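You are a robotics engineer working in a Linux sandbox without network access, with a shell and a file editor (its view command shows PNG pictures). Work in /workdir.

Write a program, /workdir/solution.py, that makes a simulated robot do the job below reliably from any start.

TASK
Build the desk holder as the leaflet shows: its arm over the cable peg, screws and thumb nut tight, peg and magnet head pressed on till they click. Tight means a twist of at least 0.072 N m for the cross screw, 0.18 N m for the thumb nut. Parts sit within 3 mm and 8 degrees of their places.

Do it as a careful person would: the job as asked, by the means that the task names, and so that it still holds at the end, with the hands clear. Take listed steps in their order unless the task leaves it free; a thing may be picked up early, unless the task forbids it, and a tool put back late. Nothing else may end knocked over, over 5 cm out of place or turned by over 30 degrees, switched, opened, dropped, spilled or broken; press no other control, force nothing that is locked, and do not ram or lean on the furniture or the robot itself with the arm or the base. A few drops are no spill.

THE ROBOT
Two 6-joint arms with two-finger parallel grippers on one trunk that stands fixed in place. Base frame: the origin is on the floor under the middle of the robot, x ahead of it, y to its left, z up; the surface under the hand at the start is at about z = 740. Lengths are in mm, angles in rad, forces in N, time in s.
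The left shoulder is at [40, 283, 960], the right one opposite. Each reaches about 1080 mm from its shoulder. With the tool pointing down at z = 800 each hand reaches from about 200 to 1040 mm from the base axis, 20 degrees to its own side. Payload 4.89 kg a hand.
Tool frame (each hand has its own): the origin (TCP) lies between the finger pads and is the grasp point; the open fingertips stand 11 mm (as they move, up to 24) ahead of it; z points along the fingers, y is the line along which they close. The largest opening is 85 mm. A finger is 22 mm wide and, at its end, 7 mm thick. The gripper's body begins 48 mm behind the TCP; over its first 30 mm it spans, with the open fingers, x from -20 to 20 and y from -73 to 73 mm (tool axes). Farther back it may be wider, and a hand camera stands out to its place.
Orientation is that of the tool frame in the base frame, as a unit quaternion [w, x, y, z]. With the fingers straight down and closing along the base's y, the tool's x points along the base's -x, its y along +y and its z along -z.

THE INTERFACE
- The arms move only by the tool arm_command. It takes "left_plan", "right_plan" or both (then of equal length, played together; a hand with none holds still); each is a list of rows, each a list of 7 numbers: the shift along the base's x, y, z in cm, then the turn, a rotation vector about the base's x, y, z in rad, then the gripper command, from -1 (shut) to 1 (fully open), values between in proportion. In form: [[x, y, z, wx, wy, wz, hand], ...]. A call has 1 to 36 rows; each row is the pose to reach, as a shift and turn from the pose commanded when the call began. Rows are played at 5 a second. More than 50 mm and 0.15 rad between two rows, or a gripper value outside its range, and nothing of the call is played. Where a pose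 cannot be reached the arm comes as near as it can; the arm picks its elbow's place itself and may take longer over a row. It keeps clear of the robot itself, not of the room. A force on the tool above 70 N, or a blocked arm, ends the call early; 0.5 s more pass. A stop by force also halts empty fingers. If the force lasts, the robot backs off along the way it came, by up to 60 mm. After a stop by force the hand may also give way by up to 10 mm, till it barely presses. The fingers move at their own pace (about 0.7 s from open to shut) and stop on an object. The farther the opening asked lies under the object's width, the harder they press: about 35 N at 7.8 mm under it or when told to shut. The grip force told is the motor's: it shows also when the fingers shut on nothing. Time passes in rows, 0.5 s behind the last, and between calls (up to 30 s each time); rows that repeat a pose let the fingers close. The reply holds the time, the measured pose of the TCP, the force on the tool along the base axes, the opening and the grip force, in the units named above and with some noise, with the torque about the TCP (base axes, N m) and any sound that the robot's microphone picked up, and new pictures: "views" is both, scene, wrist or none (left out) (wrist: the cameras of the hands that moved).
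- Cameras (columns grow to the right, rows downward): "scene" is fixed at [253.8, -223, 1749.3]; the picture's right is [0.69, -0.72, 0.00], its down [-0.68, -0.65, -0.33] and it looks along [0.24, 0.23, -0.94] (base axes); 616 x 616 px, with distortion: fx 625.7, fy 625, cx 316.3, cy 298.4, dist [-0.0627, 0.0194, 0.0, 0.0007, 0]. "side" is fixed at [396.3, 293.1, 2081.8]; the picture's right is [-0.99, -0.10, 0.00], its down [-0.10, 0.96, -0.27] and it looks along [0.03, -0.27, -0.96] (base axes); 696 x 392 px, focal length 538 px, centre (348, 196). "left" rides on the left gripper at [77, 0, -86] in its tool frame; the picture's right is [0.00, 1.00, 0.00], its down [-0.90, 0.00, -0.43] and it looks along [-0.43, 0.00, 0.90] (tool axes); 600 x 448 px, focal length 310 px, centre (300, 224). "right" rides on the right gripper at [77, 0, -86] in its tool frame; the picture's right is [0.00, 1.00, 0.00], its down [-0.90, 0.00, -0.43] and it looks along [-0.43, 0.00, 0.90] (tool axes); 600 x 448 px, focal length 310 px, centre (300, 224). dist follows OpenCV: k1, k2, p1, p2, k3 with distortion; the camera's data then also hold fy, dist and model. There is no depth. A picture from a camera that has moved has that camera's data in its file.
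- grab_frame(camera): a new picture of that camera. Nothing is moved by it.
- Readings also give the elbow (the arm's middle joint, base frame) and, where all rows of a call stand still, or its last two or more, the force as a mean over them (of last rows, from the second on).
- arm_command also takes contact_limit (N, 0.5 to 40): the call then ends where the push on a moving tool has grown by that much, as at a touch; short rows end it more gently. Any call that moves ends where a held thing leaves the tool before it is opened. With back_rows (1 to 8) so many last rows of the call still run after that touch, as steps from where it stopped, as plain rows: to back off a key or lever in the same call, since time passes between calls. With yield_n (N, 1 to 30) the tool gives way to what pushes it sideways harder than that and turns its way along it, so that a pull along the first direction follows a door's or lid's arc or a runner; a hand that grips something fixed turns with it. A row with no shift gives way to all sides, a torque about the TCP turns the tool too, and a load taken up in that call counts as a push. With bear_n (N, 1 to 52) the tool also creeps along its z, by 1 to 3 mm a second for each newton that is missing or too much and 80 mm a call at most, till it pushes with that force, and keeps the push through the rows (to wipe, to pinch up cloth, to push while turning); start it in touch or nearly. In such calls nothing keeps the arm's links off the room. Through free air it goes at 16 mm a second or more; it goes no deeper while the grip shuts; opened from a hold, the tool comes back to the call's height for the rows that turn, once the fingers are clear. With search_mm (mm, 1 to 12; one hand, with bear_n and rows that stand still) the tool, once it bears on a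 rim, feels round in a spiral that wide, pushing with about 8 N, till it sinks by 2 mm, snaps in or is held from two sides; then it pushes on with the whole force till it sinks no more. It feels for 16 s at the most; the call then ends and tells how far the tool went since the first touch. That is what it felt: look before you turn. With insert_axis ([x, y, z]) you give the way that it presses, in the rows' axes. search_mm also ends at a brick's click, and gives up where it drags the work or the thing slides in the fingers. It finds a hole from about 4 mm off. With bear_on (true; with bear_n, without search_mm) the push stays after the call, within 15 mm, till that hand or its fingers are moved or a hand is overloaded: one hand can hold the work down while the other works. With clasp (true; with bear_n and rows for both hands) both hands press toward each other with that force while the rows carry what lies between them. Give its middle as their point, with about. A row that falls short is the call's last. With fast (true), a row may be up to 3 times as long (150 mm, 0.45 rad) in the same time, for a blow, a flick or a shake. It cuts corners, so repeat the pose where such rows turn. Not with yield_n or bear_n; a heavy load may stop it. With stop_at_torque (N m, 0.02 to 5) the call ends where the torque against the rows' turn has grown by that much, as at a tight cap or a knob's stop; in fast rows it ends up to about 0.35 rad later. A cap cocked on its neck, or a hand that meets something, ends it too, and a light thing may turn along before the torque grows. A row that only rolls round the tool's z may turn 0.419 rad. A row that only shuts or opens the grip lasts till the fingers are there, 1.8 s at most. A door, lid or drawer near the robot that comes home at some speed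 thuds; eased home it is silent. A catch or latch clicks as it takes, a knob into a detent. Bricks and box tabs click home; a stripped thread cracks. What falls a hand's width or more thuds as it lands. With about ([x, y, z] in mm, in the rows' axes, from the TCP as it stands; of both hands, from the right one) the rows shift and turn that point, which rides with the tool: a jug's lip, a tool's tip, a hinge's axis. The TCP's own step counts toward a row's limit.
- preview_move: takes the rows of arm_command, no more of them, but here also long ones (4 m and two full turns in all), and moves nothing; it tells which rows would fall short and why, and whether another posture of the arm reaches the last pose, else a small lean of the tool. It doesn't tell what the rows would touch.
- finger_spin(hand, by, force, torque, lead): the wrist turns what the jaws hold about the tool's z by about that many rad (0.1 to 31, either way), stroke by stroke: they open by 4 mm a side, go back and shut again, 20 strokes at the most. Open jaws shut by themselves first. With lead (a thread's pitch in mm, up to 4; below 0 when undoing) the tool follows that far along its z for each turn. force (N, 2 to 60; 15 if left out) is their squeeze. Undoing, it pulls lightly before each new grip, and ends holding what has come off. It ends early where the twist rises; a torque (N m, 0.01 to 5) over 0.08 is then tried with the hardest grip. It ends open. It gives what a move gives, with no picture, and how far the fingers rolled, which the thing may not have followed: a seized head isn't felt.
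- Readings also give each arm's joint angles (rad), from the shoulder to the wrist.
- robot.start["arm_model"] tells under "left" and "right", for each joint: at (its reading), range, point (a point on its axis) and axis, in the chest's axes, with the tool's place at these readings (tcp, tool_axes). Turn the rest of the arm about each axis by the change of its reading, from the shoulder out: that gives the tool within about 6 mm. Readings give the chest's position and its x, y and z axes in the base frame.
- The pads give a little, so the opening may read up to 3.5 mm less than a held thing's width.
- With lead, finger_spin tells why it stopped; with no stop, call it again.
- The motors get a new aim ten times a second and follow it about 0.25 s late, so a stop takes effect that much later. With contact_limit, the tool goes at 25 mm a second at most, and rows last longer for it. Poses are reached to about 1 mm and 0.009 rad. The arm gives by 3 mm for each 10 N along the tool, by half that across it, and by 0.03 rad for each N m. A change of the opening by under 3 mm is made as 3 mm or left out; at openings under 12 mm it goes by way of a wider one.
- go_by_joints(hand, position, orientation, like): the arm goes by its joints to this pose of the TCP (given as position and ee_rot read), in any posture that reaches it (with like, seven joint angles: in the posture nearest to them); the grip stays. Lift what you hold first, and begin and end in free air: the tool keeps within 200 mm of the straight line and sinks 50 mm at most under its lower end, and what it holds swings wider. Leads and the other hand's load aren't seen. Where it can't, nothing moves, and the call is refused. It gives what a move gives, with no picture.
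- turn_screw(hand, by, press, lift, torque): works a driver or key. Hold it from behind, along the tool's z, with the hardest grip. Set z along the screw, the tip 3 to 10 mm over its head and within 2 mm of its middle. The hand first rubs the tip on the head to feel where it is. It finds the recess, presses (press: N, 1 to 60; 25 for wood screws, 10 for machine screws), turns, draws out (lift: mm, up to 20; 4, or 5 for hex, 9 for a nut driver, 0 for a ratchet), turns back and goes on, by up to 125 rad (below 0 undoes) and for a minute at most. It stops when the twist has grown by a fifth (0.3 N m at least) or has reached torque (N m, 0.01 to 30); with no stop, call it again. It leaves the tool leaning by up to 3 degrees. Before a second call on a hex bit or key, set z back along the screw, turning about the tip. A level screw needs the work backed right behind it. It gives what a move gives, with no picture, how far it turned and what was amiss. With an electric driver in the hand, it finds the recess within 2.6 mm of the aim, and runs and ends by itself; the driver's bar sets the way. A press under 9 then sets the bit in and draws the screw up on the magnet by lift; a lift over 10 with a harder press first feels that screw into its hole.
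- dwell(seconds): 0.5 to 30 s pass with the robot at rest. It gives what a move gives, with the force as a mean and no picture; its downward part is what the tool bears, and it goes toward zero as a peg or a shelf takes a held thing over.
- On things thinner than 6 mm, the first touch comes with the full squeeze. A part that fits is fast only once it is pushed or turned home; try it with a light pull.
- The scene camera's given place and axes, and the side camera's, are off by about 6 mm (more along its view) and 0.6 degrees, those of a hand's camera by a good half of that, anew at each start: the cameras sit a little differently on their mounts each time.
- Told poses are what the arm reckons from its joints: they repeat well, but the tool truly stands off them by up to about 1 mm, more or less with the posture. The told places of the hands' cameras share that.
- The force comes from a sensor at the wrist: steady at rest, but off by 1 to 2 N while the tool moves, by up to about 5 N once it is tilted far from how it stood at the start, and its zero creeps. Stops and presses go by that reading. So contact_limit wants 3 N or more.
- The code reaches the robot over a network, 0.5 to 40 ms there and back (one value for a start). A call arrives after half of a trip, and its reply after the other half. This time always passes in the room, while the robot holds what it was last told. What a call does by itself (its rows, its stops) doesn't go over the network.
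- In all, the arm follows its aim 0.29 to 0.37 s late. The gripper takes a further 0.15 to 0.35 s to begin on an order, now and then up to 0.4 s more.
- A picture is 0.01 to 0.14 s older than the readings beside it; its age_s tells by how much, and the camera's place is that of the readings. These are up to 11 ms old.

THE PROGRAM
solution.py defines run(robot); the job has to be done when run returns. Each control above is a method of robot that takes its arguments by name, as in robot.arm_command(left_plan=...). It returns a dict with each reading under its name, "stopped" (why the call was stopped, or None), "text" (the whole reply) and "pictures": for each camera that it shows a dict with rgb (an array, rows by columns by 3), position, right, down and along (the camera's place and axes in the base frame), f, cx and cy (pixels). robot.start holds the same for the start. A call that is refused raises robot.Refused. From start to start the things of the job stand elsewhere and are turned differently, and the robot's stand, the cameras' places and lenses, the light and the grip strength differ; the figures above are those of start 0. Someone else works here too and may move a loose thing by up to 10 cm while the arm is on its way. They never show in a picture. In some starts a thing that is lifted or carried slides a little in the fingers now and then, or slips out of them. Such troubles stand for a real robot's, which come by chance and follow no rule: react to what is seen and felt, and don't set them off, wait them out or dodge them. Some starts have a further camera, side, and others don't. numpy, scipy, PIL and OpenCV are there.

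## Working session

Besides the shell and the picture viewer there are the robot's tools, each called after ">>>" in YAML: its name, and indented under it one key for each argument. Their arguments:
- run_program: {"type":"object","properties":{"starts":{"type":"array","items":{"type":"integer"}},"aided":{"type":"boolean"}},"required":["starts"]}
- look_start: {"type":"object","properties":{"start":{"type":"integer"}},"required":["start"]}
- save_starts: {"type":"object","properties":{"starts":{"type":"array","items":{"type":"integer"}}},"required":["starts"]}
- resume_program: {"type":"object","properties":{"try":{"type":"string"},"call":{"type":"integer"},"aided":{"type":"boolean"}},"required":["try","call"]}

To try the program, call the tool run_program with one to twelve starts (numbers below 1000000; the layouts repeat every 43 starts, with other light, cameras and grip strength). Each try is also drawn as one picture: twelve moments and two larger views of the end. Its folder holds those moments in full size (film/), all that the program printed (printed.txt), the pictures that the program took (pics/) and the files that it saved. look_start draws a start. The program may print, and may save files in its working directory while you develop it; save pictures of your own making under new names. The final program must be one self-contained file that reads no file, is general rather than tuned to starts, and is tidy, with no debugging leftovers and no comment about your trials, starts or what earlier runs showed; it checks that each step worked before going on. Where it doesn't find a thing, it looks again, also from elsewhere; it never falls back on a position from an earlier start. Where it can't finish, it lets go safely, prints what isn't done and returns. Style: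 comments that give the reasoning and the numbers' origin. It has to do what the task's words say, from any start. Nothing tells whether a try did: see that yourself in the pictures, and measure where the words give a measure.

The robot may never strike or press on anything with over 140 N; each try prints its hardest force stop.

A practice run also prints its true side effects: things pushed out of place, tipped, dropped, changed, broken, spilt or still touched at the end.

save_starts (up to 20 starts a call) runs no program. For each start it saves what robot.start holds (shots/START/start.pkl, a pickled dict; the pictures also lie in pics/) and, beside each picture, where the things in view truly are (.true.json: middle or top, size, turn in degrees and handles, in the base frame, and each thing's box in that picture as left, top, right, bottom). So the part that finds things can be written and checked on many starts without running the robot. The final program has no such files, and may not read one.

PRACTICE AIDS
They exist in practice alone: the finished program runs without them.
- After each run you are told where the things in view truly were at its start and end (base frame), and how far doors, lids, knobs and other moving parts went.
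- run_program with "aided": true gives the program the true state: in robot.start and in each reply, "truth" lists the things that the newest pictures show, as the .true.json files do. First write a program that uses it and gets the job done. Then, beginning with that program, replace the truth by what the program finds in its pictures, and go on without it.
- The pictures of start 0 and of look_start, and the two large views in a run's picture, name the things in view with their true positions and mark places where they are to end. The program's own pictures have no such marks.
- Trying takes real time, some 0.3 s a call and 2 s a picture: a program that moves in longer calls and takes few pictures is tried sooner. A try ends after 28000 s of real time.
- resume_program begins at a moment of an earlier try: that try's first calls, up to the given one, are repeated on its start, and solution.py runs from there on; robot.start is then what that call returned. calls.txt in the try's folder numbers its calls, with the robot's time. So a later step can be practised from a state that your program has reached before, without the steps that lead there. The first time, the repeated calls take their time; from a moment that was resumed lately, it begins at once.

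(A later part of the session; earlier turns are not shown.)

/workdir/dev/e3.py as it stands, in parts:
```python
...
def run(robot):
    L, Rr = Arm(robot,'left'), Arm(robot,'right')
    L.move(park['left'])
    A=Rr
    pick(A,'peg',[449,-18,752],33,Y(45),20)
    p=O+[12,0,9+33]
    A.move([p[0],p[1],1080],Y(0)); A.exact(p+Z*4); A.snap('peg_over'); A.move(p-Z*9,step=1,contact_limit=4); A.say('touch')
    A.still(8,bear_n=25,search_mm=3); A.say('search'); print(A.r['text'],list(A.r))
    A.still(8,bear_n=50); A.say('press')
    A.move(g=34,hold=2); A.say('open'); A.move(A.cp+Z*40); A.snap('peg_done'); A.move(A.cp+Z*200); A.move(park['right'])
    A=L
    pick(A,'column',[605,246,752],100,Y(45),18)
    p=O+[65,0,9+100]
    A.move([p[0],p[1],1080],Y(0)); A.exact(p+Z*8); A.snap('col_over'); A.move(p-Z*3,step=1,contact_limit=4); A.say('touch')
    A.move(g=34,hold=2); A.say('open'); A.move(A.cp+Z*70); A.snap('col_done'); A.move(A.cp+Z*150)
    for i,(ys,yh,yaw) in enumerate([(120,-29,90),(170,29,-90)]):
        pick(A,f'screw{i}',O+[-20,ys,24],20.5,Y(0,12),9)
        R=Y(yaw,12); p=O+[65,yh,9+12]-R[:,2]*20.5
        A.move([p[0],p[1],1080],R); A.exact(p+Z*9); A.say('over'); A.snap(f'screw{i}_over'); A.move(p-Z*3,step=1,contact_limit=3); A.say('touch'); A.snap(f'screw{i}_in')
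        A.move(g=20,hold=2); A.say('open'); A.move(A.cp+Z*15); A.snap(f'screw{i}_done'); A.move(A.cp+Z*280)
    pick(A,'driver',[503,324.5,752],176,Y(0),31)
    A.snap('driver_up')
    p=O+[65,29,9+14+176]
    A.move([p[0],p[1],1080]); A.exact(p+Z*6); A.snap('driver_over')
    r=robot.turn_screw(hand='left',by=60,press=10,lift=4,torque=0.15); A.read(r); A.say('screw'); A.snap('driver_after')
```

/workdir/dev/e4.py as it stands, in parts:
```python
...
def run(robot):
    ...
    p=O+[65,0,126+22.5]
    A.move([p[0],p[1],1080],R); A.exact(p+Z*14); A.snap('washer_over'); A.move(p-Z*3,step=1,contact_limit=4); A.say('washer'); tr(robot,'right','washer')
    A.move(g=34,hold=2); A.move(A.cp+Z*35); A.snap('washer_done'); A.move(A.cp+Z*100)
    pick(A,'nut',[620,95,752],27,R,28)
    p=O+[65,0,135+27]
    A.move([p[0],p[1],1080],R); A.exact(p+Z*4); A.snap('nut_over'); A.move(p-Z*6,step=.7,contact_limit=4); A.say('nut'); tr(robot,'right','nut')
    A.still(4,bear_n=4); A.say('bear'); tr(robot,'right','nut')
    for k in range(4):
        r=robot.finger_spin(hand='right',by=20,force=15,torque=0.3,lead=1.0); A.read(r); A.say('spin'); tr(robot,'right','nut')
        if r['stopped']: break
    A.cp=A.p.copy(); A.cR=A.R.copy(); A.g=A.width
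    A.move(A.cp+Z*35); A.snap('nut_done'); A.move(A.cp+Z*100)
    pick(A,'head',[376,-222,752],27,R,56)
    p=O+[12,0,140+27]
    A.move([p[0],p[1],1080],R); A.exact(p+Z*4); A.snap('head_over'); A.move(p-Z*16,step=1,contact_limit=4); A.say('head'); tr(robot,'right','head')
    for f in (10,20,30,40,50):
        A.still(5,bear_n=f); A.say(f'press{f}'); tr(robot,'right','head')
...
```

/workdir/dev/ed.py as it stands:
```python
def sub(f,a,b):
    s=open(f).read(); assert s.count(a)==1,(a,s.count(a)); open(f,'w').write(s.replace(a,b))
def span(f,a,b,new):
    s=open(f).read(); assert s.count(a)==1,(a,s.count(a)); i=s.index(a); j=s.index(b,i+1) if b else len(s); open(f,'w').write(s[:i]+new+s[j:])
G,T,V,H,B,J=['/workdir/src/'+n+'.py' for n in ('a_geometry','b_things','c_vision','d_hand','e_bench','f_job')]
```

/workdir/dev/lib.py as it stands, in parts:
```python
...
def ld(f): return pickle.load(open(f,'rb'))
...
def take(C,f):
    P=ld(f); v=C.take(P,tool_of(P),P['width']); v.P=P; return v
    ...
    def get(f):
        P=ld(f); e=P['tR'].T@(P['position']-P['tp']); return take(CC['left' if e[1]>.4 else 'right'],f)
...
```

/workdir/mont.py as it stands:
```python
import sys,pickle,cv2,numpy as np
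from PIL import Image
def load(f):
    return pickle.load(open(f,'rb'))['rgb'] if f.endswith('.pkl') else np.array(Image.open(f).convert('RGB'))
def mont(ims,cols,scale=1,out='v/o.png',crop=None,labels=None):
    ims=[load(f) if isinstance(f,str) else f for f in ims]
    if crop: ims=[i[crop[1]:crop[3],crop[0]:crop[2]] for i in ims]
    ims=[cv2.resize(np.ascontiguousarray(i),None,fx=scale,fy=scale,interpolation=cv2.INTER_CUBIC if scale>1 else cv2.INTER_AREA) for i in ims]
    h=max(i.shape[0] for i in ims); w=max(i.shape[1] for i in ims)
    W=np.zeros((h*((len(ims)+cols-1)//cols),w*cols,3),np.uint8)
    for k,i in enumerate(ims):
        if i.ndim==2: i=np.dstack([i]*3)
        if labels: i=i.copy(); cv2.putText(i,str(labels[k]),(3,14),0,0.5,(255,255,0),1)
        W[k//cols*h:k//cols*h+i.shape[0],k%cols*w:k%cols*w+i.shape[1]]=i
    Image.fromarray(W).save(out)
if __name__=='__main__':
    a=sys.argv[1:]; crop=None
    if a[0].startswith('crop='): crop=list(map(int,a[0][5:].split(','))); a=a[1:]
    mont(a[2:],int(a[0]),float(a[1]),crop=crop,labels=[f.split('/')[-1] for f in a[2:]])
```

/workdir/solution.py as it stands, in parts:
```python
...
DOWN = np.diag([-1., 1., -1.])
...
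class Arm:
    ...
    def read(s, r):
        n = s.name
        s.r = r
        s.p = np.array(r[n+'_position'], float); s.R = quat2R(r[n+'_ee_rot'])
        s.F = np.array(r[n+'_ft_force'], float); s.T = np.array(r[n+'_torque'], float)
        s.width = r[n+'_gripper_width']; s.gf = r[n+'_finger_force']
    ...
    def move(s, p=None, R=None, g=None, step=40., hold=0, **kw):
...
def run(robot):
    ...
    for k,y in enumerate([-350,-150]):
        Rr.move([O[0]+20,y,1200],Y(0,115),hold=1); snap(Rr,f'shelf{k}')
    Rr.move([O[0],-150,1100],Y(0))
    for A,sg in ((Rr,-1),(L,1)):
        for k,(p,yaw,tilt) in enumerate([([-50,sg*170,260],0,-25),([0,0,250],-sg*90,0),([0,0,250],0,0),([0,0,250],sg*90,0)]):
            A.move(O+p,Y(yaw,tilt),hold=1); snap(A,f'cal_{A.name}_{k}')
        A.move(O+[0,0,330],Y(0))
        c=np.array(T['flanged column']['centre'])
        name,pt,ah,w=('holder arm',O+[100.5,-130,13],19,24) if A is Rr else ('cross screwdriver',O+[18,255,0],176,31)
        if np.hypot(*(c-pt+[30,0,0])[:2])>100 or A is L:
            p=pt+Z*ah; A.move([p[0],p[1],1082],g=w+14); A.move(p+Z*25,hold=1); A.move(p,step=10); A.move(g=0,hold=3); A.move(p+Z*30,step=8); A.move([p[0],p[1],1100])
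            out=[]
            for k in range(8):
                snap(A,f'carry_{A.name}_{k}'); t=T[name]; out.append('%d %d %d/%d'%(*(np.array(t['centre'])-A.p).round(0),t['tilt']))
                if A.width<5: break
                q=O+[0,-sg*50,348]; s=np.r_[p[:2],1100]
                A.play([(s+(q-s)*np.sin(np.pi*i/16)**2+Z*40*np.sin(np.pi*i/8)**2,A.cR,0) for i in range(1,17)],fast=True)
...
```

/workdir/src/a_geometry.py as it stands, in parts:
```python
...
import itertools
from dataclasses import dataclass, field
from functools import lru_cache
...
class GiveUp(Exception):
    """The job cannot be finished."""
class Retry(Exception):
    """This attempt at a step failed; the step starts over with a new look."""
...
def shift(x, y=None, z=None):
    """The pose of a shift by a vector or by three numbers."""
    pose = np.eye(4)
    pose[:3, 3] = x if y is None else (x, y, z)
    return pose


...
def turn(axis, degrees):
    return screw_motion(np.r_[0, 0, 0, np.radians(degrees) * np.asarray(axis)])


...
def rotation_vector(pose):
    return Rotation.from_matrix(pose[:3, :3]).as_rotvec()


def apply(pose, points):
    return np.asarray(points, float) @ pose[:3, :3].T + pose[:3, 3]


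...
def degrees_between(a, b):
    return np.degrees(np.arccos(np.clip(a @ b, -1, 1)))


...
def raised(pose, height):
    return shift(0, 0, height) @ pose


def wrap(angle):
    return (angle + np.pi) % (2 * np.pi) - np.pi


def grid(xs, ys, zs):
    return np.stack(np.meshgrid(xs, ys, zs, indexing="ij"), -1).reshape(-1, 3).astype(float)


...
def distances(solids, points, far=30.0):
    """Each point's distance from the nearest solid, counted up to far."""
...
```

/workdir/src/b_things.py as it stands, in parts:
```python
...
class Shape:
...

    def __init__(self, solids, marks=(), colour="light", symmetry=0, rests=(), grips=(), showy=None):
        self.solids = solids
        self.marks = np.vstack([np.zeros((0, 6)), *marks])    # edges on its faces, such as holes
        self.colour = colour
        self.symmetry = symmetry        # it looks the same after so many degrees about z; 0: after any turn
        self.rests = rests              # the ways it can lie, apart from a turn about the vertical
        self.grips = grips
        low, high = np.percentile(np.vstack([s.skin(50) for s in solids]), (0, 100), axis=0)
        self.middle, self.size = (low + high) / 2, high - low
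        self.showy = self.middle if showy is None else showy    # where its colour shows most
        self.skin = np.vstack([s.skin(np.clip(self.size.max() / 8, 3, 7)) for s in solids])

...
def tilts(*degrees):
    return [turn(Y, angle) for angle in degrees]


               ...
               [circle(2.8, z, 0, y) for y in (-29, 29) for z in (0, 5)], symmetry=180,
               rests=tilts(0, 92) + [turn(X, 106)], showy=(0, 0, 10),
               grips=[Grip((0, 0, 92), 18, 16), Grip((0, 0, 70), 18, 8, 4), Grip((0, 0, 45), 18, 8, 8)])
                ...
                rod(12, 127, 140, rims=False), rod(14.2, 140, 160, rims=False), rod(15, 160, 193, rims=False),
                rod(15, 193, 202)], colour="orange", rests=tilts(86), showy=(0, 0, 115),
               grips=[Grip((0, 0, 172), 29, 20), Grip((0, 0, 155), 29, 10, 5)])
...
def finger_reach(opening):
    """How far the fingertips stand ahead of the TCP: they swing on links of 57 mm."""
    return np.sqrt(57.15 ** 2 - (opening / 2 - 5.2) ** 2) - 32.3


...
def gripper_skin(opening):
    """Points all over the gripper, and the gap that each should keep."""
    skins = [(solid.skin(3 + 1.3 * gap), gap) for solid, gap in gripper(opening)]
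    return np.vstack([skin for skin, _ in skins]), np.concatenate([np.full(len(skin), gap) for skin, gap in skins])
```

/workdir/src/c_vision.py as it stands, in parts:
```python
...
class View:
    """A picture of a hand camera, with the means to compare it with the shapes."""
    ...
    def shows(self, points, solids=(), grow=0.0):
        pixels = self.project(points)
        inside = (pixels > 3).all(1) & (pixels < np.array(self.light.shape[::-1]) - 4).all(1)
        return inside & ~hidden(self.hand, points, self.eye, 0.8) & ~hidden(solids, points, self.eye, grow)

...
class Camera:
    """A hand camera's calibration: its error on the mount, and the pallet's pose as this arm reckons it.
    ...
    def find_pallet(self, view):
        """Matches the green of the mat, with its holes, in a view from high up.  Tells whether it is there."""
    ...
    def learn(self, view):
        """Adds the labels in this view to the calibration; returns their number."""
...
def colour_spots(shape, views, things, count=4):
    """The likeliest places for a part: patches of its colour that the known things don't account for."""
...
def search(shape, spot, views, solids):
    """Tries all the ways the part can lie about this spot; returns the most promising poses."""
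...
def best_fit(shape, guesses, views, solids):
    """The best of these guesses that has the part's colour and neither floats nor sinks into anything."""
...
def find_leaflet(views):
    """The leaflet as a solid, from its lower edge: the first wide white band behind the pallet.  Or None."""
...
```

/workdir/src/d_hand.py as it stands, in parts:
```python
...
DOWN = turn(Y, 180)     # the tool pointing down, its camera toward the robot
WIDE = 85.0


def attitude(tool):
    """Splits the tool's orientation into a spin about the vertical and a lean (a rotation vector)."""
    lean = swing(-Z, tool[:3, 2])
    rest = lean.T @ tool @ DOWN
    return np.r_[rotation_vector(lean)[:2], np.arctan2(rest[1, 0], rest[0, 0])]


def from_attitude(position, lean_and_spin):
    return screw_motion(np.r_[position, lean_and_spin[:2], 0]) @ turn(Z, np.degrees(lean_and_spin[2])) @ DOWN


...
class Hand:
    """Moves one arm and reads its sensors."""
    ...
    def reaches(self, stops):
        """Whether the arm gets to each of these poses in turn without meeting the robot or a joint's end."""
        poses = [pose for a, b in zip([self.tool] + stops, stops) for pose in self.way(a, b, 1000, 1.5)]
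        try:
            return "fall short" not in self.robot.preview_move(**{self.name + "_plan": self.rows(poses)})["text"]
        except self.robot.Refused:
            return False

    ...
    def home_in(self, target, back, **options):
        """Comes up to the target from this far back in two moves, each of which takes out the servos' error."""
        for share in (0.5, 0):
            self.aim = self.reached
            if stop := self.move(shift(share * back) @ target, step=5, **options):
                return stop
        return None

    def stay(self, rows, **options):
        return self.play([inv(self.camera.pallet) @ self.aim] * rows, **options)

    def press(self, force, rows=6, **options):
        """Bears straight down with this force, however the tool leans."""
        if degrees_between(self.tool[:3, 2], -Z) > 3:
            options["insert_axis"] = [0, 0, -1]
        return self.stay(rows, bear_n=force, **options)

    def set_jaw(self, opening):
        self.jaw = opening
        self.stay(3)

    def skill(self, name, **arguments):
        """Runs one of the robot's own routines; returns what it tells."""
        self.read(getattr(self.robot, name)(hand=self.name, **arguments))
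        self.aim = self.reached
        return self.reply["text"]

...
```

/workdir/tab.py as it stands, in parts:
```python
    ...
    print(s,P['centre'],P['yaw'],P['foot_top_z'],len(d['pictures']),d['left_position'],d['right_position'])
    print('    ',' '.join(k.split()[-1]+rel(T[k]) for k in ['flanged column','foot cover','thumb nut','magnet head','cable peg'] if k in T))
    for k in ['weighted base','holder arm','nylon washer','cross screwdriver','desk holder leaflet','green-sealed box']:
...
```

```bash
cd /workdir && cat > src/e_bench.py <<'EOF'
# ---------------------------------------------------------------- what is where, and how to get at it

@dataclass(eq=False)
class Part:
    name: str
    shape: Shape
    seat: np.ndarray            # its place when the holder is built, in the base's frame
    entry: float                # how far above that place it first meets what it goes in or on
    lean: float                 # the most that the tool may lean while putting it there, in degrees
    home: np.ndarray = None     # its rest on the pallet, for the parts that have one
    loose: float = 0.0          # how far above its place it sits till it is pressed or screwed down
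    pose: np.ndarray = None     # where it was last seen or left; None if that isn't known
    leads: list = field(default_factory=list)   # poses worth a look when it is missing
    fitted: bool = False


@dataclass
class Plan:
    hand: Hand
    pose: np.ndarray        # of the part, spun about its own axis if it is round
    hold: np.ndarray        # the tool in the part's frame
    grip: Grip
    opening: float
    goal: np.ndarray = None     # where the part goes
    final: bool = False         # to its seat, not just to a place where it can be gripped better


class Bench:
    """Keeps track of the things, looks for them, and moves the hands among them."""

    def __init__(self, robot, parts):
        self.hands = [Hand(robot, name) for name in ("right", "left")]
        self.hand = self.hands[0]       # the one at work; the other one is parked
        self.parts = parts
        self.base = BASE_IN_NEST
        self.leaflet = box((175, 400), (-330, 370), (TABLE_Z, 260))     # anywhere in there, till it is seen
        self.load = self.held = None    # the part in the hand, and its pose in the tool frame

    def things(self, without=None):
        parts = [part for part in self.parts if part.pose is not None and part not in (without, self.load)]
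        return ROOM + [self.leaflet] + [solid for part in parts for solid in part.shape.at(part.pose)]

    def solids(self, without=None):
        return FLOORS + FIXTURES + self.things(without)

    # ------------------------------------------------------------ moving

    @staticmethod
    def room(hand, tool, opening, solids):
        """How much more than their due gap the fingertips, and the rest of hand and wrist, keep from the solids."""
        points, gaps = gripper_skin(round(opening))
        spare = distances(solids, apply(tool, points)) - gaps
        wrist = distances(solids, hand.posture(tool).links, 100).min() - 68
        return spare[gaps < 1].min(), min(spare[gaps > 1].min(), wrist)

    def open_above(self, hand, tool, opening, solids):
        """Whether the hand can come straight down to this pose."""
        return all(min(self.room(hand, raised(tool, height), opening, solids)) > 0
                   for height in (6, 14, 25, 40, 60, 85, 115, 150, 190))

    def travel(self, target):
        """Goes up, across and down, no higher than needed, so that a part that slips doesn't fall far."""
        hand, solids = self.hand, self.solids()
        start = hand.tool
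        # Till the column is fitted it may have been moved, so the empty hand stays over its height.
        column_loose = any(part.shape is COLUMN and not part.fitted for part in self.parts)
        lowest = max(start[2, 3], target[2, 3], 170 if column_loose and not self.load else 0)
        for height in np.arange(lowest, max(lowest, 420) + 1, 15):
            stops = [raised(pose, height - pose[2, 3]) for pose in (start, target)]
            across = stops[:1] + hand.way(*stops, step=15, angle=0.2)
            gaps = np.array([self.gap(tool, solids) for tool in across])
            # Near its ends the way may be as narrow as the ends themselves are.
            due = 2 * np.arange(len(gaps)) - 2
            if (gaps >= np.minimum(np.minimum(gaps[0] + due, gaps[-1] + due[::-1]), 12)).all():
                break
        stops = [stop for stop, end in zip(stops, (start, target)) if stop[2, 3] > end[2, 3] + 1] + [target]
        options = dict(step=30) if self.load else dict(step=60, fast=True)
        stop = hand.move(*stops, **options)
        if stop or norm((hand.tool - target)[:3, 3]) > 6:
            raise Retry(stop or "the hand fell short of its aim")

    def gap(self, tool, solids):
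        gap = min(self.room(self.hand, tool, self.hand.opening, solids))
        if self.load:
            gap = min(gap, distances(solids, apply(tool @ self.held, self.load.shape.skin)).min() - 2)
        return gap

    def park(self):
        if norm((self.hand.tool - self.hand.parking)[:3, 3]) > 10:
            self.travel(self.hand.parking)

    def try_hand(self, hand, stops):
        """Puts this hand to work if it reaches all these poses."""
        if hand is not self.hand:
            self.park()
        if not hand.reaches(stops):
            return False
        self.hand = hand
        if not hand.camera.sightings:
            self.calibrate()
        return True

    def effort(self, hand, tool):
        """The cost of choosing this hand and pose: strain, a change of hands, a long turn."""
        posture = hand.posture(tool)
        return posture.strain + (abs(posture.spin - hand.posture(hand.tool).spin) if hand is self.hand else 8)

    # ------------------------------------------------------------ looking

    def get_ready(self):
        """Finds the pallet from high up, then all that lies on it."""
        first, second = self.hands
        for hand in (second, first):
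            # 400 is over all that stands on the bench and keeps the wrist under the shelf.
            hand.move(raised(hand.tool, 400 - hand.tool[2, 3]), *([hand.parking] if hand is second else []))
        for x, y in ((480, 0), (400, 100), (400, -150), (560, 100), (560, -150)):
            first.move(shift(x, y, 400) @ turn(Y, 10) @ DOWN)
            view = first.look()
            if first.camera.find_pallet(view):
                break
        else:
            raise GiveUp("the pallet was not found")
        first.camera.learn(view)
        for part in self.parts:
            part.pose = part.home
        self.calibrate()
        second.camera.pallet = second.camera.first_guess = first.camera.first_guess
        self.survey()

    def look(self):
        view = self.hand.look()
        self.hand.camera.learn(view)
        return view

    @staticmethod
    def viewpoint(point, distance, slant, bearing):
        """The tool's pose for a picture of the point, which then shows 10 degrees above its middle.

        The camera looks along the bearing, slanting by so many degrees from the vertical.
        """
        camera = shift(point) @ turn(Z, bearing) @ turn(Y, -slant) @ shift(0, 0, distance)
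        return camera @ turn(Y, 25.5 - 10) @ DOWN @ shift(-77, 0, 86)

    def calibrate(self):
        """Shows the labels to the hand's camera from the front and from both sides."""
        side = self.hand.side
        for point, slant, bearing in (((-30, 60 * side, 0), 22, 80 * side), ((-40, 0, 0), -5, 0),
                                      ((0, 0, 0), 28, 0), ((-30, -60 * side, 0), 22, -80 * side)):
            tool = self.viewpoint(point, 380, slant, bearing)
            if self.hand.reaches([tool]):
                self.travel(tool)
                self.look()
        if len(self.hand.camera.sightings) < 8:
            raise GiveUp("the labels on the pallet were not found")

    def view_of(self, point, distance, slant, bearings=None):
        """Takes a picture of the point, as nearly as room and reach allow from there and from one of the bearings."""
        solids, choices = self.solids(), []
        for hand, bearing, farther, steeper in itertools.product(self.hands, range(-180, 180, 30), (0, 50, 110, 200),
                                                                 (0, 18)):
            tool = self.viewpoint(point, distance + farther, slant - steeper, bearing)
            aside = min(abs(wrap(np.radians(bearing - wanted))) for wanted in bearings) if bearings else 0
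            choices.append((self.effort(hand, tool) + 12 * aside + farther / 8 + steeper / 3, hand, tool))
        for cost, hand, tool in sorted(choices, key=lambda choice: choice[0]):
            if (cost < np.inf and min(self.room(hand, tool, WIDE, solids)) > 15
                    and self.open_above(hand, tool, WIDE, solids) and self.try_hand(hand, [tool])):
                self.travel(tool)
                if hand.jaw < WIDE:
                    hand.set_jaw(WIDE)
                return self.look()
        raise Retry("there is no place to look from")

    def views_of(self, point, distances_=(190, 170)):
        """Close pictures of the point from different sides."""
        views, bearings = [], None
        for distance in distances_:
            views.append(self.view_of(point, distance, 36, bearings))
            used = [np.arctan2(*(point - view.eye)[1::-1]) for view in views]
            bearings = [b for b in range(-180, 180, 30) if np.abs(wrap(np.radians(b) - used)).min() > 1.5]
        return views

    def survey(self, bearing=0):
        """Looks over the whole bench for the leaflet and the parts that are missing."""
        side = self.hand.side
        views = [self.view_of((x, y * side, 0), 430, slant, [bearing])
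                 for x, y, slant in ((-90, 190, -5), (120, 170, 18), (120, -170, 18), (-90, -190, -5))]
        for view in views:
            view.place()
        self.leaflet = find_leaflet(views) or self.leaflet
        for part in sorted(self.parts, key=lambda part: -norm(part.shape.size)):
            if part.pose is None:
                fits = self.candidates(part, views, colour_spots(part.shape, views, self.things()))
                part.leads = [found.pose for found in fits[:3]]
                if fits and fits[0].share > 0.4:
                    part.pose = part.leads.pop(0)

    def candidates(self, part, views, spots):
        """The best fit at each spot, best first.  A clear find ends the search."""
        solids, fits = self.solids(part), []
        for spot in spots:
            seeing = sorted((view for view in views if view.shows(spot[None])[0]), key=lambda v: norm(v.eye - spot))
            if seeing and (found := best_fit(part.shape, search(part.shape, spot, seeing[:3], solids), seeing, solids)):
                fits.append(found)
                if found.share > 0.65:
                    break
        return sorted(fits, key=lambda found: -found.share)

    def locate(self, part):
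        """Finds the part's pose from close by; if it isn't where it was, looks over the bench for it."""
        for bearing in (0, 60, -60, None):
            leads = ([] if part.pose is None else [part.pose]) + part.leads
            part.leads = []
            for part.pose in leads:
                if found := self.inspect(part):
                    part.pose = found.pose
                    return found
            part.pose = None
            if bearing is not None:
                self.survey(bearing)
        raise GiveUp(f"the {part.name} was not found")

    def inspect(self, part):
        """Looks closely at the place where the part is thought to be.  Returns its fit, or None."""
        shape = part.shape
        views = self.views_of(apply(part.pose, shape.middle), (250, 170))
        self.check_others(part, views)
        solids = self.solids(part)
        if part.home is not None and norm((part.pose - part.home)[:3, 3]) < 3:
            rock = 0.03 if shape is DRIVER else 0       # the driver leans in its bore, on its tip
            play = 0.2 if shape in (DRIVER, SCREW) else 3
            found = fit(shape, part.home, views, solids, (play, play, 0, rock, rock, 0.05), frame=part.home)
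            if found.share > 0.4:
                return found
        spot = apply(part.pose, shape.showy)
        found = best_fit(shape, [part.pose] + search(shape, spot, views, solids), views, solids)
        return found if found and found.share > 0.45 else None

    def check_others(self, part, views):
        """Makes sure that the loose parts about this one are still where they were."""
        for other in self.parts:
            if other is not part and other.home is None and other.pose is not None and not other.fitted:
                found = fit(other.shape, other.pose, views, self.solids(other), (2, 2, 2, 0.1, 0.1, 0.1))
                if found.length > 150 and found.share < 0.25 and norm((other.pose - part.pose)[:2, 3]) < 220:
                    other.pose = None
                    self.survey()

    # ------------------------------------------------------------ planning a grip

    def picks(self, part):
        """All ways to grip the part with the tool pointing more or less down, each with its cost."""
        shape = part.shape
        for grip in shape.grips:
            for spin, lean in itertools.product(range(0, 360, 180 if grip.flat else 15), LEANS):
                # The pads reach less far past the grip point when the tool leans, as their corners dip.
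                past = grip.past if abs(lean) < 20 else min(grip.past, 6)
                hold = shift(grip.point) @ turn(Y, lean) @ DOWN @ shift(0, 0, past - finger_reach(grip.width))
                pose = part.pose
                if shape.symmetry:
                    hold = turn(Z, spin) @ hold
                else:
                    pose = pose @ turn(Z, spin)
                tool = pose @ hold
                slant = degrees_between(tool[:3, 2], -Z)
                if slant < 68 and abs(tool[2, 1]) < 0.55:
                    # A weight beside the line between the pads makes the part swivel in them.
                    lever = abs(np.cross(apply(pose, shape.balance) - apply(pose, grip.point), Z) @ tool[:3, 1])
                    cost = grip.cost + slant / 3 + (slant / 15) ** 2 + 30 * abs(tool[2, 1]) + lever * (not grip.flat)
                    for hand, (slack, extra) in itertools.product(self.hands, ((14, 0), (7, 5))):
                        yield cost + extra + self.effort(hand, tool), Plan(hand, pose, hold, grip, grip.width + slack)

    def free_places(self, part, count=3):
        """Places on the mat with room for the part and the hand, those near the part first."""
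        places = grid(range(-120, 121, 20), range(-270, 271, 20), [5])
        free = distances(FIXTURES + self.things(part), places, 200) - min(norm(part.shape.size[:2]) / 2, 35)
        tall = distances(self.things(part), places + 110 * Z, 130)
        near = apply(self.hand.tool @ self.held if self.load else part.pose, part.shape.middle)
        merit = 4 * np.minimum(free, 30) + tall - norm(places - near, axis=1) / 6 - np.abs(places[:, 0]) / 8
        chosen = []
        while len(chosen) < count:
            chosen.append(places[merit.argmax()] * (1, 1, 0))
            merit[norm(places - chosen[-1], axis=1) < 90] = -np.inf
        return chosen

    def goals(self, part):
        """Where the part may go next: (cost, pose, final).  A part that lies badly is first set down better."""
        shape = part.shape
        seat = raised(self.base @ part.seat, part.loose)
        goals = [(0, seat @ turn(Z, spin), True) for spin in range(0, 360, shape.symmetry or 15)]
        rests = [(60, np.eye(4))]
        if degrees_between(part.pose[:3, 2], Z) > 100:
            rests += [(120, rest) for rest in tilts(90, -90)]
        for (rank, place), (cost, rest) in itertools.product(enumerate(self.free_places(part)), rests):
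            rest = shift(*-apply(rest, shape.middle)[:2], -apply(rest, shape.skin)[:, 2].min()) @ rest
            goals += [(cost + 4 * rank, shift(place) @ turn(Z, spin) @ rest, False) for spin in range(0, 360, 30)]
        return goals

    def plan(self, part):
        """The cheapest grip that has room and reach both where the part lies and where it goes.

        The checks are slow, so each choice is only checked further when it is the cheapest one left.
        """
        others, goals = self.solids(part), self.goals(part)
        order = itertools.count()
        queue = [(cost, next(order), "pick", plan) for cost, plan in self.picks(part) if cost < np.inf]
        heapq.heapify(queue)
        previews = 0
        while queue and previews < 40:
            cost, _, stage, plan = heapq.heappop(queue)
            hand = plan.hand
            if stage == "way":
                ends = [(pose @ plan.hold, others + part.shape.at(pose)) for pose in (plan.pose, plan.goal)]
                if all(self.open_above(hand, tool, plan.opening, solids) for tool, solids in ends):
                    previews += 1
                    if self.try_hand(hand, [raised(tool, height) for tool, _ in ends for height in (130, 0, 130)]):
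                        return plan
                continue
            pose = plan.pose if stage == "pick" else plan.goal
            cost += self.tightness(plan, pose, others, part.shape)
            if cost < np.inf and stage == "put":
                heapq.heappush(queue, (cost, next(order), "way", plan))
            elif cost < np.inf:
                for extra, goal, final in goals:
                    tool = goal @ plan.hold
                    slant = degrees_between(tool[:3, 2], -Z)
                    if slant < (part.lean + 1 if final else 68) and (strain := hand.posture(tool).strain) < np.inf:
                        extra += strain + slant / 3 + (slant / 15) ** 2 + norm(rotation_vector(goal @ inv(pose))) / 2
                        heapq.heappush(queue, (cost + extra, next(order), "put", replace(plan, goal=goal, final=final)))
        raise Retry(f"there is no room to grip the {part.name}")

    def tightness(self, plan, pose, others, shape):
        """The cost of little room around the grip on a part with this pose; inf where there is none."""
        tool = pose @ plan.hold
        tips, rest = self.room(plan.hand, tool, plan.opening, others)
        if (min(tips, rest) < 0 or min(self.room(plan.hand, tool, plan.grip.width, others)) < 0
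                or min(self.room(plan.hand, tool, plan.opening, shape.at(pose))) < 0):
            return np.inf
        return 3 * max(1 - tips, 0) + 2 * max(6 - rest, 0)


EOF
cat > src/f_job.py <<'EOF'
# ---------------------------------------------------------------- the job

# The task asks for 0.072 and 0.18 N m.  These are well above that and above the sensor's noise of 0.015 N m.
SCREW_TORQUE, NUT_TORQUE = 0.15, 0.3


class Job(Bench):
    """The leaflet's steps."""

    def __init__(self, robot):
        self.peg = Part("cable peg", PEG, shift(-28, 0, 2), entry=7, lean=60, loose=2)
        self.column = Part("column", COLUMN, shift(25, 0, 9), entry=3, lean=20)
        self.screws = [Part("screw", SCREW, shift(25, y, 4), entry=10, lean=60, home=shift(-20, tube, 12), loose=5)
                       for y, tube in ((29, 120), (-29, 170))]
        self.driver = Part("screwdriver", DRIVER, shift(25, 29, 22), entry=0, lean=0, home=shift(19.5, 255, 0))
        self.cover = Part("foot cover", COVER, shift(25, 0, 9), entry=126, lean=35)
        self.arm = Part("arm", ARM, shift(25, 0, 114), entry=21, lean=25, home=shift(100.5, -130, 8))
        self.washer = Part("washer", WASHER, shift(25, 0, 124), entry=11, lean=25, home=shift(-40, -130, 8))
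        self.nut = Part("thumb nut", NUT, shift(25, 0, 128), entry=7, lean=0, loose=6)
        self.head = Part("magnet head", HEAD, shift(-28, 0, 131), entry=9, lean=20, loose=6)
        super().__init__(robot, [self.peg, self.column, *self.screws, self.driver, self.cover, self.arm, self.washer,
                                 self.nut, self.head])

    def steps(self):
        return [("finding the parts", self.get_ready),
                ("pressing in the cable peg", lambda: self.press_on(self.peg)),
                ("setting the column in its pocket", lambda: self.set_on(self.column)),
                ("setting the first screw in", lambda: self.set_on(self.screws[0])),
                ("setting the second screw in", lambda: self.set_on(self.screws[1])),
                ("tightening the first screw", lambda: self.tighten(self.screws[0])),
                ("tightening the second screw", lambda: self.tighten(self.screws[1])),
                ("putting the screwdriver back", self.put_driver_back),
                ("sliding the foot cover on", lambda: self.set_on(self.cover)),
                ("setting the arm on", lambda: self.set_on(self.arm)),
                ("setting the washer on", lambda: self.set_on(self.washer)),
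                ("screwing the thumb nut tight", self.screw_nut_on),
                ("pressing on the magnet head", lambda: self.press_on(self.head))]

    def attempt(self, name, step):
        for _ in range(7):
            try:
                return step()
            except Retry as reason:
                print(f"Starting over with {name}: {reason}")
                self.let_go()
        raise GiveUp("it failed each time")

    # ------------------------------------------------------------ taking and leaving parts

    def fetch(self, part):
        """Takes the part in a grip that suits its seat, setting it down in between if need be."""
        for _ in range(4):
            found = self.locate(part)
            plan = self.plan(part)
            self.pick(part, plan, found.share)
            if plan.final:
                return plan
            self.set_down(plan.goal)
        raise Retry(f"the {part.name} would not stand upright")

    def pick(self, part, plan, share):
        """Checks from just above that the part is still there, then grips and lifts it."""
        hand, shape = plan.hand, part.shape
        tool = plan.pose @ plan.hold
        hover = apply(plan.pose, shape.skin)[:, 2].max() - apply(tool, gripper_skin(round(plan.opening))[0])[:, 2].min()
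        hover = max(hover, 6) + 14
        hand.jaw = plan.opening
        self.travel(raised(tool, hover))
        play = 0.15 if shape in (SCREW, DRIVER) and plan.pose[2, 2] > 0.99 else 1.5
        found = fit(shape, plan.pose, [self.look()], self.solids(part), (play, play, 0, 0, 0, 0.02 * bool(shape.symmetry)))
        if found.share < 0.5 * share:
            raise Retry(f"the {part.name} is no longer where it was")
        part.pose, tool = found.pose, found.pose @ plan.hold
        if stop := hand.move(raised(tool, 10), contact_limit=6) or hand.home_in(tool, 10 * Z, contact_limit=6):
            raise Retry(stop)
        hand.set_jaw(0)
        self.grip, self.release_opening = plan.grip, plan.opening
        if not -3.5 < hand.opening - plan.grip.width < 2.5:
            hand.set_jaw(plan.opening)
            raise Retry(f"the fingers missed the {part.name}")
        # The pads centre the part between them; along them it keeps whatever the hand was off by.
        self.load, self.held = part, shift((inv(hand.tool) @ tool)[:3, 3] * (1, 0, 1)) @ inv(plan.hold)
        part.fitted = False
        if stop := hand.move(raised(tool, 85 if shape is DRIVER else 25), step=6):
            raise Retry(stop)

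    def check_hold(self, view):
        """Measures how the part sits in the fingers; it may have slid or swivelled on the way."""
        shape = self.load.shape
        guess = view.tool @ self.held
        pads = view.tool @ shift(apply(self.held, self.grip.point))
        twist = 0.02 * bool(shape.symmetry)
        steady = fit(shape, guess, [view], (), (0.3, 0.15, 0.1, 0.003, 0.005, twist), 3, pads)
        found = steady
        for slide, swivel in itertools.product((-4, 0, 4, 8), (0, -6, 6, -14, 14)):
            moved = raised(pads @ turn(Y, swivel) @ inv(pads) @ guess, -slide)
            other = fit(shape, moved, [view], (), (1, 0.15, 3, 0.003, 0.06, twist), 5, pads)
            if other.share > steady.share + 0.15 and other.merit > found.merit:
                found = other
        self.held = inv(view.tool) @ found.pose
        return found

    def hover(self, goal, height):
        """Brings the held part over the goal and looks at both.  Returns the view."""
        for _ in range(3):
            self.travel(raised(goal, height) @ inv(self.held))
            if self.hand.opening < self.grip.width - 5:
                raise Retry(f"the {self.load.name} slipped out")
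            before, view = self.held, self.look()
            self.check_hold(view)
            if norm((self.held - before)[:3, 3]) < 4:
                break
            tool = goal @ inv(self.held)
            if min(self.room(self.hand, tool, self.release_opening, self.solids())) < -1:
                raise Retry(f"the {self.load.name} has shifted too far in the fingers")
        return view

    def lower(self, goal, past=1.5):
        """Lowers the held part till it touches.  Returns how far above the goal it then is."""
        hand = self.hand
        aim = inv(hand.camera.pallet) @ hand.aim
        height = self.height_over(goal) + past
        if hand.move(raised(aim, -height), step=1.2 if height < 30 else 2.5, contact_limit=4):
            self.check_load()
            hand.press(4, rows=5)
        return self.height_over(goal)

    def height_over(self, goal):
        return (self.hand.tool @ self.held - goal)[2, 3]

    def check_load(self):
        if self.hand.opening < self.grip.width - 5:
            raise Retry(f"the {self.load.name} slipped out")

    def release(self):
        """Opens the fingers and lifts them clear of the part."""
        hand, part = self.hand, self.load
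        part.pose, self.load = hand.tool @ self.held, None
        hand.set_jaw(self.release_opening)
        hand.move(raised(hand.tool, part.shape.size[2] - self.grip.point[2] + self.grip.past + 12), step=8)

    def set_down(self, goal):
        self.hover(goal, 18)
        self.hand.move(raised(goal, 5) @ inv(self.held), contact_limit=4)
        self.lower(goal, past=6)
        self.release()

    def let_go(self):
        """After a failure: sets down what is still held, or notes that it is lost."""
        hand, part = self.hand, self.load
        if part is None:
            return
        hand.stay(4)
        pose = hand.tool @ self.held
        if hand.opening > 2:
            level = shift(*-apply(pose, part.shape.middle)[:2], -apply(pose, part.shape.skin)[:, 2].min()) @ pose
            try:
                hand.move(raised(hand.tool, part.entry + 10), contact_limit=10)
                return self.set_down(shift(self.free_places(part, 1)[0]) @ level)
            except Retry:
                hand.move(raised(hand.tool, -300), contact_limit=4)
                return self.release()
        part.leads = [part.pose] if norm((pose - part.pose)[:2, 3]) < 10 else []
        part.pose = self.load = None

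    # ------------------------------------------------------------ fitting parts

    def track_base(self, views):
        """Measures where the base is in its nest, as the arm reckons it here, and moves the fitted parts with it."""
        solids = self.things() + (self.load.shape.at(views[0].tool @ self.held) if self.load else [])
        found = fit(BASE, self.base, views, solids, (0.7, 0.7, 0, 0, 0, 0.01))
        if found.share > 0.3:
            for part in self.parts:
                if part.fitted:
                    part.pose = found.pose @ inv(self.base) @ part.pose
            self.base = found.pose
        return found

    def bring_over(self, part, spin):
        """Brings the held part to 2 mm over the spot where it goes in.  Returns the pose that it is to take."""
        self.track_base([self.hover(self.base @ part.seat @ spin, part.entry + 14)])
        seat = self.base @ part.seat @ spin
        self.hand.home_in(raised(seat, part.entry + 2) @ inv(self.held), 12 * Z, contact_limit=4)
        return raised(seat, part.loose)

    def slip_on(self, part, plan):
        """Lowers the part in or onto its place, feeling around wherever it lands on a rim."""
        spin = turn(Z, np.degrees(rotation_vector(inv(self.base) @ plan.goal)[2]))
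        for _ in range(4):
            goal = self.bring_over(part, spin)
            height = self.lower(goal, past=-0.5 if part.shape is SCREW else 1.5)
            while height > 1.7:
                self.hand.press(9, rows=3, search_mm=4)
                self.check_load()
                before, height = height, self.lower(goal)
                if height > before - 1:
                    break
            if height <= 1.7:
                return
        raise Retry(f"the {part.name} would not go in")

    def confirm(self, part, height=0.0):
        """Checks in two pictures that the part sits at its place, or this far above it."""
        shape = part.shape
        views = self.views_of(apply(part.pose, shape.middle))
        self.track_base(views)
        seat = raised(self.base @ part.seat, height)
        solids = self.solids(part)
        found = max((fit(shape, raised(seat, up), views, solids, (2, 2, 3, 0.03, 0.03, 0.05)) for up in (0, 4)),
                    key=lambda found: found.merit)
        off = inv(seat) @ found.pose
        # Stricter than the task's 3 mm and 8 degrees, to allow for the error of measuring.
        if found.share < 0.3 or norm(apply(off, shape.middle) - shape.middle) > 2.2 or degrees_between(off[:3, 2], Z) > 6:
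            raise Retry(f"the {part.name} does not sit right")
        part.pose, part.fitted = seat, True
        return found

    def set_on(self, part):
        self.slip_on(part, self.fetch(part))
        self.release()
        self.confirm(part, 4 if part.shape is SCREW else 0)

    def press_on(self, part):
        """Sets the part on and presses it till it clicks: in the grip, or else with the shut fingertips."""
        self.slip_on(part, self.fetch(part))
        clicked = degrees_between(self.hand.tool[:3, 2], -Z) < 15 and self.click((20, 32))
        self.release()
        if not clicked:
            top = apply(self.base @ part.seat, (0, 0, part.shape.size[2] + part.loose + finger_reach(0)))
            tool = from_attitude(top, attitude(self.hand.tool) * (0, 0, 1))
            self.travel(raised(tool, 25))
            self.hand.set_jaw(0)
            self.hand.move(raised(tool, -part.loose - 2), step=3, contact_limit=4)
            self.click((25, 52))
            self.hand.move(raised(tool, 25))
        self.confirm(part)

    def click(self, forces):
        for force in forces:
            self.hand.press(force, rows=8)
            if self.hand.reply.get("heard"):
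                self.hand.press(force, rows=4)
                return True
        return False

    def tighten(self, screw):
        driver = self.driver
        driver.seat = raised(screw.seat, SCREW.size[2] + 4)
        if self.load is not driver:
            self.fetch(driver)
        hand = self.hand
        for _ in range(8):
            self.hover(self.base @ driver.seat, 14)
            hand.home_in(raised(self.base @ driver.seat, 5) @ inv(self.held), 8 * Z)
            told = hand.skill("turn_screw", by=60, press=10, lift=4, torque=SCREW_TORQUE)
            self.check_load()
            if "twist" in told:
                screw.pose = self.base @ screw.seat
                hand.move(raised(hand.tool, 20), step=2, contact_limit=6)
                return
        raise Retry("the screw would not get tight")

    def put_driver_back(self):
        driver = self.driver
        self.hover(driver.home, 85)
        self.hand.home_in(raised(driver.home, 73) @ inv(self.held), 12 * Z, contact_limit=4)
        self.lower(driver.home)
        self.release()

    def screw_nut_on(self):
        nut = self.nut
        self.slip_on(nut, self.fetch(nut))
        for _ in range(6):
            if "twist" in self.hand.skill("finger_spin", by=20, force=15, torque=NUT_TORQUE, lead=1):
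                break
        self.release()
        self.confirm(nut)


def run(robot):
    job = Job(robot)
    steps = job.steps()
    try:
        while steps:
            job.attempt(*steps[0])
            steps.pop(0)
        print("The desk holder is built.")
    except GiveUp as reason:
        print(f"Stopped at {steps[0][0]}: {reason}.  Not done: {', '.join(name for name, _ in steps)}.")
        job.let_go()
    job.park()
EOF
python3 - <<'EOF'
exec(open('dev/ed.py').read())
sub(G,'dataclass, field','dataclass, field, replace')
sub(T,'grips=(), showy=None):','grips=(), showy=None, balance=None):')
sub(T,'        self.skin = np','        self.balance = self.middle if balance is None else balance\n        self.skin = np')
sub(T,'showy=(0, 0, 10),','showy=(0, 0, 10), balance=(0, 0, 45),')
sub(T,'showy=(0, 0, 115),','showy=(0, 0, 115), balance=(0, 0, 140),')
sub(H,'WIDE = 85.0\n','WIDE = 85.0\nLEANS = sorted({side * lean for side in (-1, 1) for lean in (0, 6, 12, 18, 25, *range(35, 160, 10))})\n')
EOF
cat > dev/log.py <<'EOF'


# ======== dev logging ========
import pickle as _pk, time as _time, traceback as _tb
_LOG=open('log.txt','w'); _S={'t':0,'truth':{},'n':0}
np.set_printoptions(suppress=True,precision=2,linewidth=200)
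def _log(*a): print('%5.0f'%_S['t'],*a,file=_LOG,flush=True)
def _show(T,sh=None):
    if T is None: return 'None'
    p=T[:3,3] if sh is None else apply(T,sh.middle)
    return '(%.1f %.1f %.1f t%.1f y%.1f)'%(*p,degrees_between(T[:3,2],Z),np.degrees(np.arctan2(T[1,0],T[0,0])))
def _att(T):
    a=np.degrees(attitude(T)); return '[%.0f %.0f %.0f lean %.0f %.0f spin %.0f]'%(*T[:3,3],*a)
def _f(x):
    if isinstance(x,Fit): return 'fit%s s%.2f m%d'%(_show(x.pose),x.share,x.merit)
    if isinstance(x,Plan): return 'plan %s pick%s put%s open%d grip%s/%s final=%d'%(x.hand.name,_att(x.pose@x.hold),_att(x.goal@x.hold),x.opening,x.grip.point,x.grip.past,x.final)
    if isinstance(x,Part): return x.name
    if isinstance(x,View): return 'v%d'%x.n
    if isinstance(x,np.ndarray) and x.shape==(4,4): return _show(x)
    if isinstance(x,(list,tuple)): return '['+' '.join(map(_f,x))+']'
    if isinstance(x,float): return '%.2f'%x
    return '' if callable(x) else str(x)
def _wrap(cls,name,args=True,extra=None):
    f=getattr(cls,name)
    def g(self,*a,**k):
        try: r=f(self,*a,**k)
        except (Retry,GiveUp) as e: _log('!!',name,type(e).__name__,str(e)[:200]); raise
        _log(name,_f(a if args is True else a[:args]),'->',_f(r),extra(self) if extra else ''); return r
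    setattr(cls,name,g)
class _Spy:
    def __init__(s,r): s.r=r; s.start=r.start; s.Refused=r.Refused; s.k=0
    def __getattr__(s,n):
        def f(**k):
            r=getattr(s.r,n)(**k); s.k+=1; _S['k']=s.k; _S['t']=r.get('t',_S['t']); _S['last']=r.get('truth')
            ex=[l[:330] for l in r['text'].split('\n') if not l.startswith(('left_','right_','chest','t:','every row')) and 'joints allow' not in l]
            if n=='preview_move' and ex: _log('   preview',ex[0][:130])
            elif n!='grab_frame' and n!='preview_move' and (ex or 'bear_n' in k or n!='arm_command'):
                h=k.get('hand') or ('left' if 'left_plan' in k else 'right')
                _log('   #%d'%s.k,n[:9],{a:b for a,b in k.items() if 'plan' not in a},'p',r[h+'_position'],'F',r[h+'_ft_force'],'T',r[h+'_torque'][2],'w',r[h+'_gripper_width'],[e[:60] if 'contact_limit' in k and 'touch' in e else e for e in ex])
            return r
        return f
_take=Camera.take
def _take2(self,picture,tool,opening):
    v=_take(self,picture,tool,opening); _S['n']+=1; v.n=_S['n']
    _pk.dump(dict(picture={**picture,'rgb':None},call=_S['k'],hand=_S['job'].hand.name,opening=opening,pallet=self.pallet,error=self.error,mount=self.told_mount,cast=self.cast,truth=_S['last'],poses=[p.pose for p in _S['job'].parts],base=_S['job'].base,held=_S['job'].held,leaflet=(_S['job'].leaflet.pose,_S['job'].leaflet.half)),open('v%d.pkl'%v.n,'wb'))
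    return v
Camera.take=_take2
_init=Job.__init__
def _init2(self,r): _S['job']=self; _init(self,r)
Job.__init__=_init2
_hi=Hand.home_in
def _hi2(self,target,*a,**k):
    r=_hi(self,target,*a,**k); _log('   home_in err',(self.tool-target)[:3,3],rotation_vector(self.tool@inv(target))*1e3); return r
Hand.home_in=_hi2
_ch=Job.check_hold
def _ch2(self,view,*a,**k):
    b=self.held; r=_ch(self,view,*a,**k); _log('check_hold',_f(view),'d',(self.held-b)[:3,3],np.degrees(rotation_vector(self.held@inv(b))),_f(r)); return r
Job.check_hold=_ch2
_at=Job.attempt
def _at2(self,name,*a):
    _log('=====',name,'#%d'%_S.get('k',0),'cpu %.0f'%_time.process_time()); return _at(self,name,*a)
Job.attempt=_at2
_wrap(Bench,'calibrate',extra=lambda s:(s.hand.name,len(s.hand.camera.sightings),s.hand.camera.pallet[:3,3],s.hand.camera.unknowns[:3]))
_wrap(Bench,'survey',extra=lambda s:_show(s.leaflet.pose))
for _n,_a in (('candidates',True),('inspect',True),('plan',1),('views_of',0)): _wrap(Bench,_n,_a)
_wrap(Job,'pick',1,lambda s:'v%d %s w%.1f'%(_S['n'],_show(s.load.pose),s.hand.opening))
for _n,_a in (('track_base',True),('lower',0),('confirm',True),('let_go',0),('set_down',True)): _wrap(Job,_n,_a)
_run=run
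def run(robot):
    try: _run(_Spy(robot))
    except Exception: _log(_tb.format_exc()); print(_tb.format_exc()[-700:])
    _log('end cpu %.0f'%_time.process_time())
EOF
cat > build.sh <<'EOF'
#!/bin/sh
# ./build.sh  -> with logging ; ./build.sh final -> clean
cd /workdir
if [ "$1" = final ]; then cat src/*.py > solution.py; else cat src/*.py dev/log.py $1 > solution.py; fi
python3 -c "import runpy; runpy.run_path('solution.py')" ; rm -f log.txt; wc -l solution.py
EOF
chmod +x build.sh; ./build.sh; cat >> dev/lib.py <<'EOF'
def lv(run,n):
    """view n of a logged run"""
    d=ld(f'{run}/v{n}.pkl'); C=Camera(); C.pallet,C.error,C.told_mount,C.cast=d['pallet'],d['error'],d['mount'],d['cast']
    f=glob.glob(f"{run}/pics/*{d['call']:03d}_{d['hand']}.png")[0]
    P=dict(d['picture']); P['rgb']=cv2.imread(f)[...,::-1]; v=View(P,C,d['opening']); v.d=d; v.n=n; return v
SH=[PEG,COLUMN,SCREW,SCREW,DRIVER,COVER,ARM,WASHER,NUT,HEAD]
def world(v,without=()):
    L=copy.copy(LEAFLET); L.pose,L.half=v.d['leaflet']
    return FLOORS+FIXTURES+ROOM+[L]+[s for i,(sh,T) in enumerate(zip(SH,v.d['poses'])) if T is not None and i not in without for s in sh.at(T)]
EOF
cat > /tmp/a.py <<'EOF'
exec(open('dev/lib.py').read())
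class R: pass
r=R(); r.start=ld('shots/7/start.pkl')
for n in('left','right'):
    h=Hand(r,n); p=h.posture(h.tool); print(p.spin,p.strain,p.links[-1]+[0,0,752],r.start[n+'_elbow'],r.start[n+'_joint angles'],[h.posture(h.tool@turn(Z,-a)).spin for a in (90,-90)],attitude(h.tool@turn(Z,-90)))
T=Bench.viewpoint([0,0,0],170,36,0); print(T, from_attitude(T[:3,3],attitude(T))-T,len(gripper_skin(40)[0]))
EOF
python3 /tmp/a.py
```

```text
1564 solution.py
0.001999999333333724 0.0 [ 165.28  389.42 1370.39] [164.0, 385.9, 1371.1] [0.25, 0.262, 0.0, 1.497, 1.759, 1.571, 0.251] [np.float64(1.5727963261282305), np.float64(-1.5687963274615628)] [0.   0.   1.57]
-2.7755575615628914e-17 0.0 [  -7.76 -402.22 1378.96] [-7.3, -399.0, 1379.1] [-0.197, -0.166, 0.0, 1.957, 1.791, 1.571, -0.197] [np.float64(1.5707963267948966), np.float64(-1.5707963267948966)] [0.   0.   1.57]
[[-0.94  0.    0.35  2.32]
 [ 0.    1.    0.    0.  ]
 [-0.35  0.   -0.94 83.95]
 [ 0.    0.    0.    1.  ]] [[0. 0. 0. 0.]
 [0. 0. 0. 0.]
 [0. 0. 0. 0.]
 [0. 0. 0. 0.]] 2674
```

>>> run_program:
  starts: [4]
  aided: true

```text
start 4: the program ran to its end; ended at 553 s after 226 calls; force stops 0; side effects: none; picture: runs/014_start4/film.png
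truly, at the start (base frame, mm): flanged column middle [668.0, 64.0, 815.0], turned 93.0 degrees; foot cover middle [377.0, -78.0, 759.0], turned -76.0 degrees; holder arm middle [610.0, -160.0, 773.0], turned -90.0 degrees; nylon washer middle [495.0, -160.0, 762.0], turned -90.0 degrees; cross screw middle [515.0, 140.0, 771.0], turned -90.0 degrees; cross screw middle [515.0, 90.0, 771.0], turned -90.0 degrees; thumb nut middle [380.0, 25.0, 759.0], turned 64.0 degrees; magnet head middle [467.0, -330.0, 761.0], turned 12.0 degrees; cable peg middle [631.0, -279.0, 764.0], turned -133.0 degrees; cross screwdriver middle [553.0, 228.0, 854.0], turned 81.0 degrees; green-sealed box middle [648.0, 435.0, 807.0], turned -90.0 degrees; red-sealed box middle [706.0, 433.0, 807.0], turned -90.0 degrees; blue-sealed box middle [764.0, 435.0, 807.0], turned -90.0 degrees; orange-sealed box middle [822.0, 433.0, 807.0], turned -90.0 degrees; weighted base middle [575.0, -30.0, 758.0], turned -90.0 degrees; ribbed foam stand middle [735.0, 435.0, 757.0], turned -90.0 degrees
truly, at the end (base frame, mm): flanged column middle [600.0, -30.0, 824.0], turned 90.0 degrees; foot cover middle [377.0, -78.0, 759.0], turned -76.0 degrees; holder arm middle [610.0, -160.0, 773.0], turned -90.0 degrees; nylon washer middle [495.0, -160.0, 762.0], turned -90.0 degrees; cross screw middle [515.0, 140.0, 771.0], turned -90.0 degrees; cross screw middle [515.0, 90.0, 771.0], turned -90.0 degrees; thumb nut middle [380.0, 25.0, 759.0], turned 64.0 degrees; magnet head middle [467.0, -330.0, 761.0], turned 12.0 degrees; cable peg middle [547.0, -29.0, 767.0], turned -132.0 degrees; export carton back bottom flap middle [646.0, 685.0, 751.0], turned to 0.0 degrees (shut 90.0, open 0.0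); green-sealed box middle [648.0, 435.0, 807.0], turned -90.0 degrees; export carton right bottom flap middle [650.0, 655.0, 744.0], turned to -0.0 degrees (shut 90.0, open 0.0)
truly, parts that move: export carton back bottom flap turns from 90 (shut) to 0 (open) degrees: 0 at the start, 0 to 0 on the way, 0 at the end; export carton right bottom flap turns from 90 (shut) to 0 (open) degrees: -0 at the start, -0 to -0 on the way, -0 at the end
Starting over with pressing in the cable peg: the cable peg would not go in
Starting over with setting the first screw in: there is no room to grip the screw
Starting over with setting the first screw in: there is no room to grip the screw
Starting over with setting the first screw in: there is no room to grip the screw
Starting over with setting the first screw in: there is no room to grip the screw
Starting over with setting the first screw in: there is no room to grip the screw
Starting over with setting the first screw in: there is no room to grip the screw
Starting over with setting the first screw in: there is no room to grip the screw
Stopped at setting the first screw in: it failed each time.  Not done: setting the first screw in, setting the second screw in, tightening the first screw, tightening the second screw, putting the screwdriver back, sliding the foot cover on, setting the arm on, setting the washer on, screwing the thumb nut tight, pressing on the magnet head.
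```

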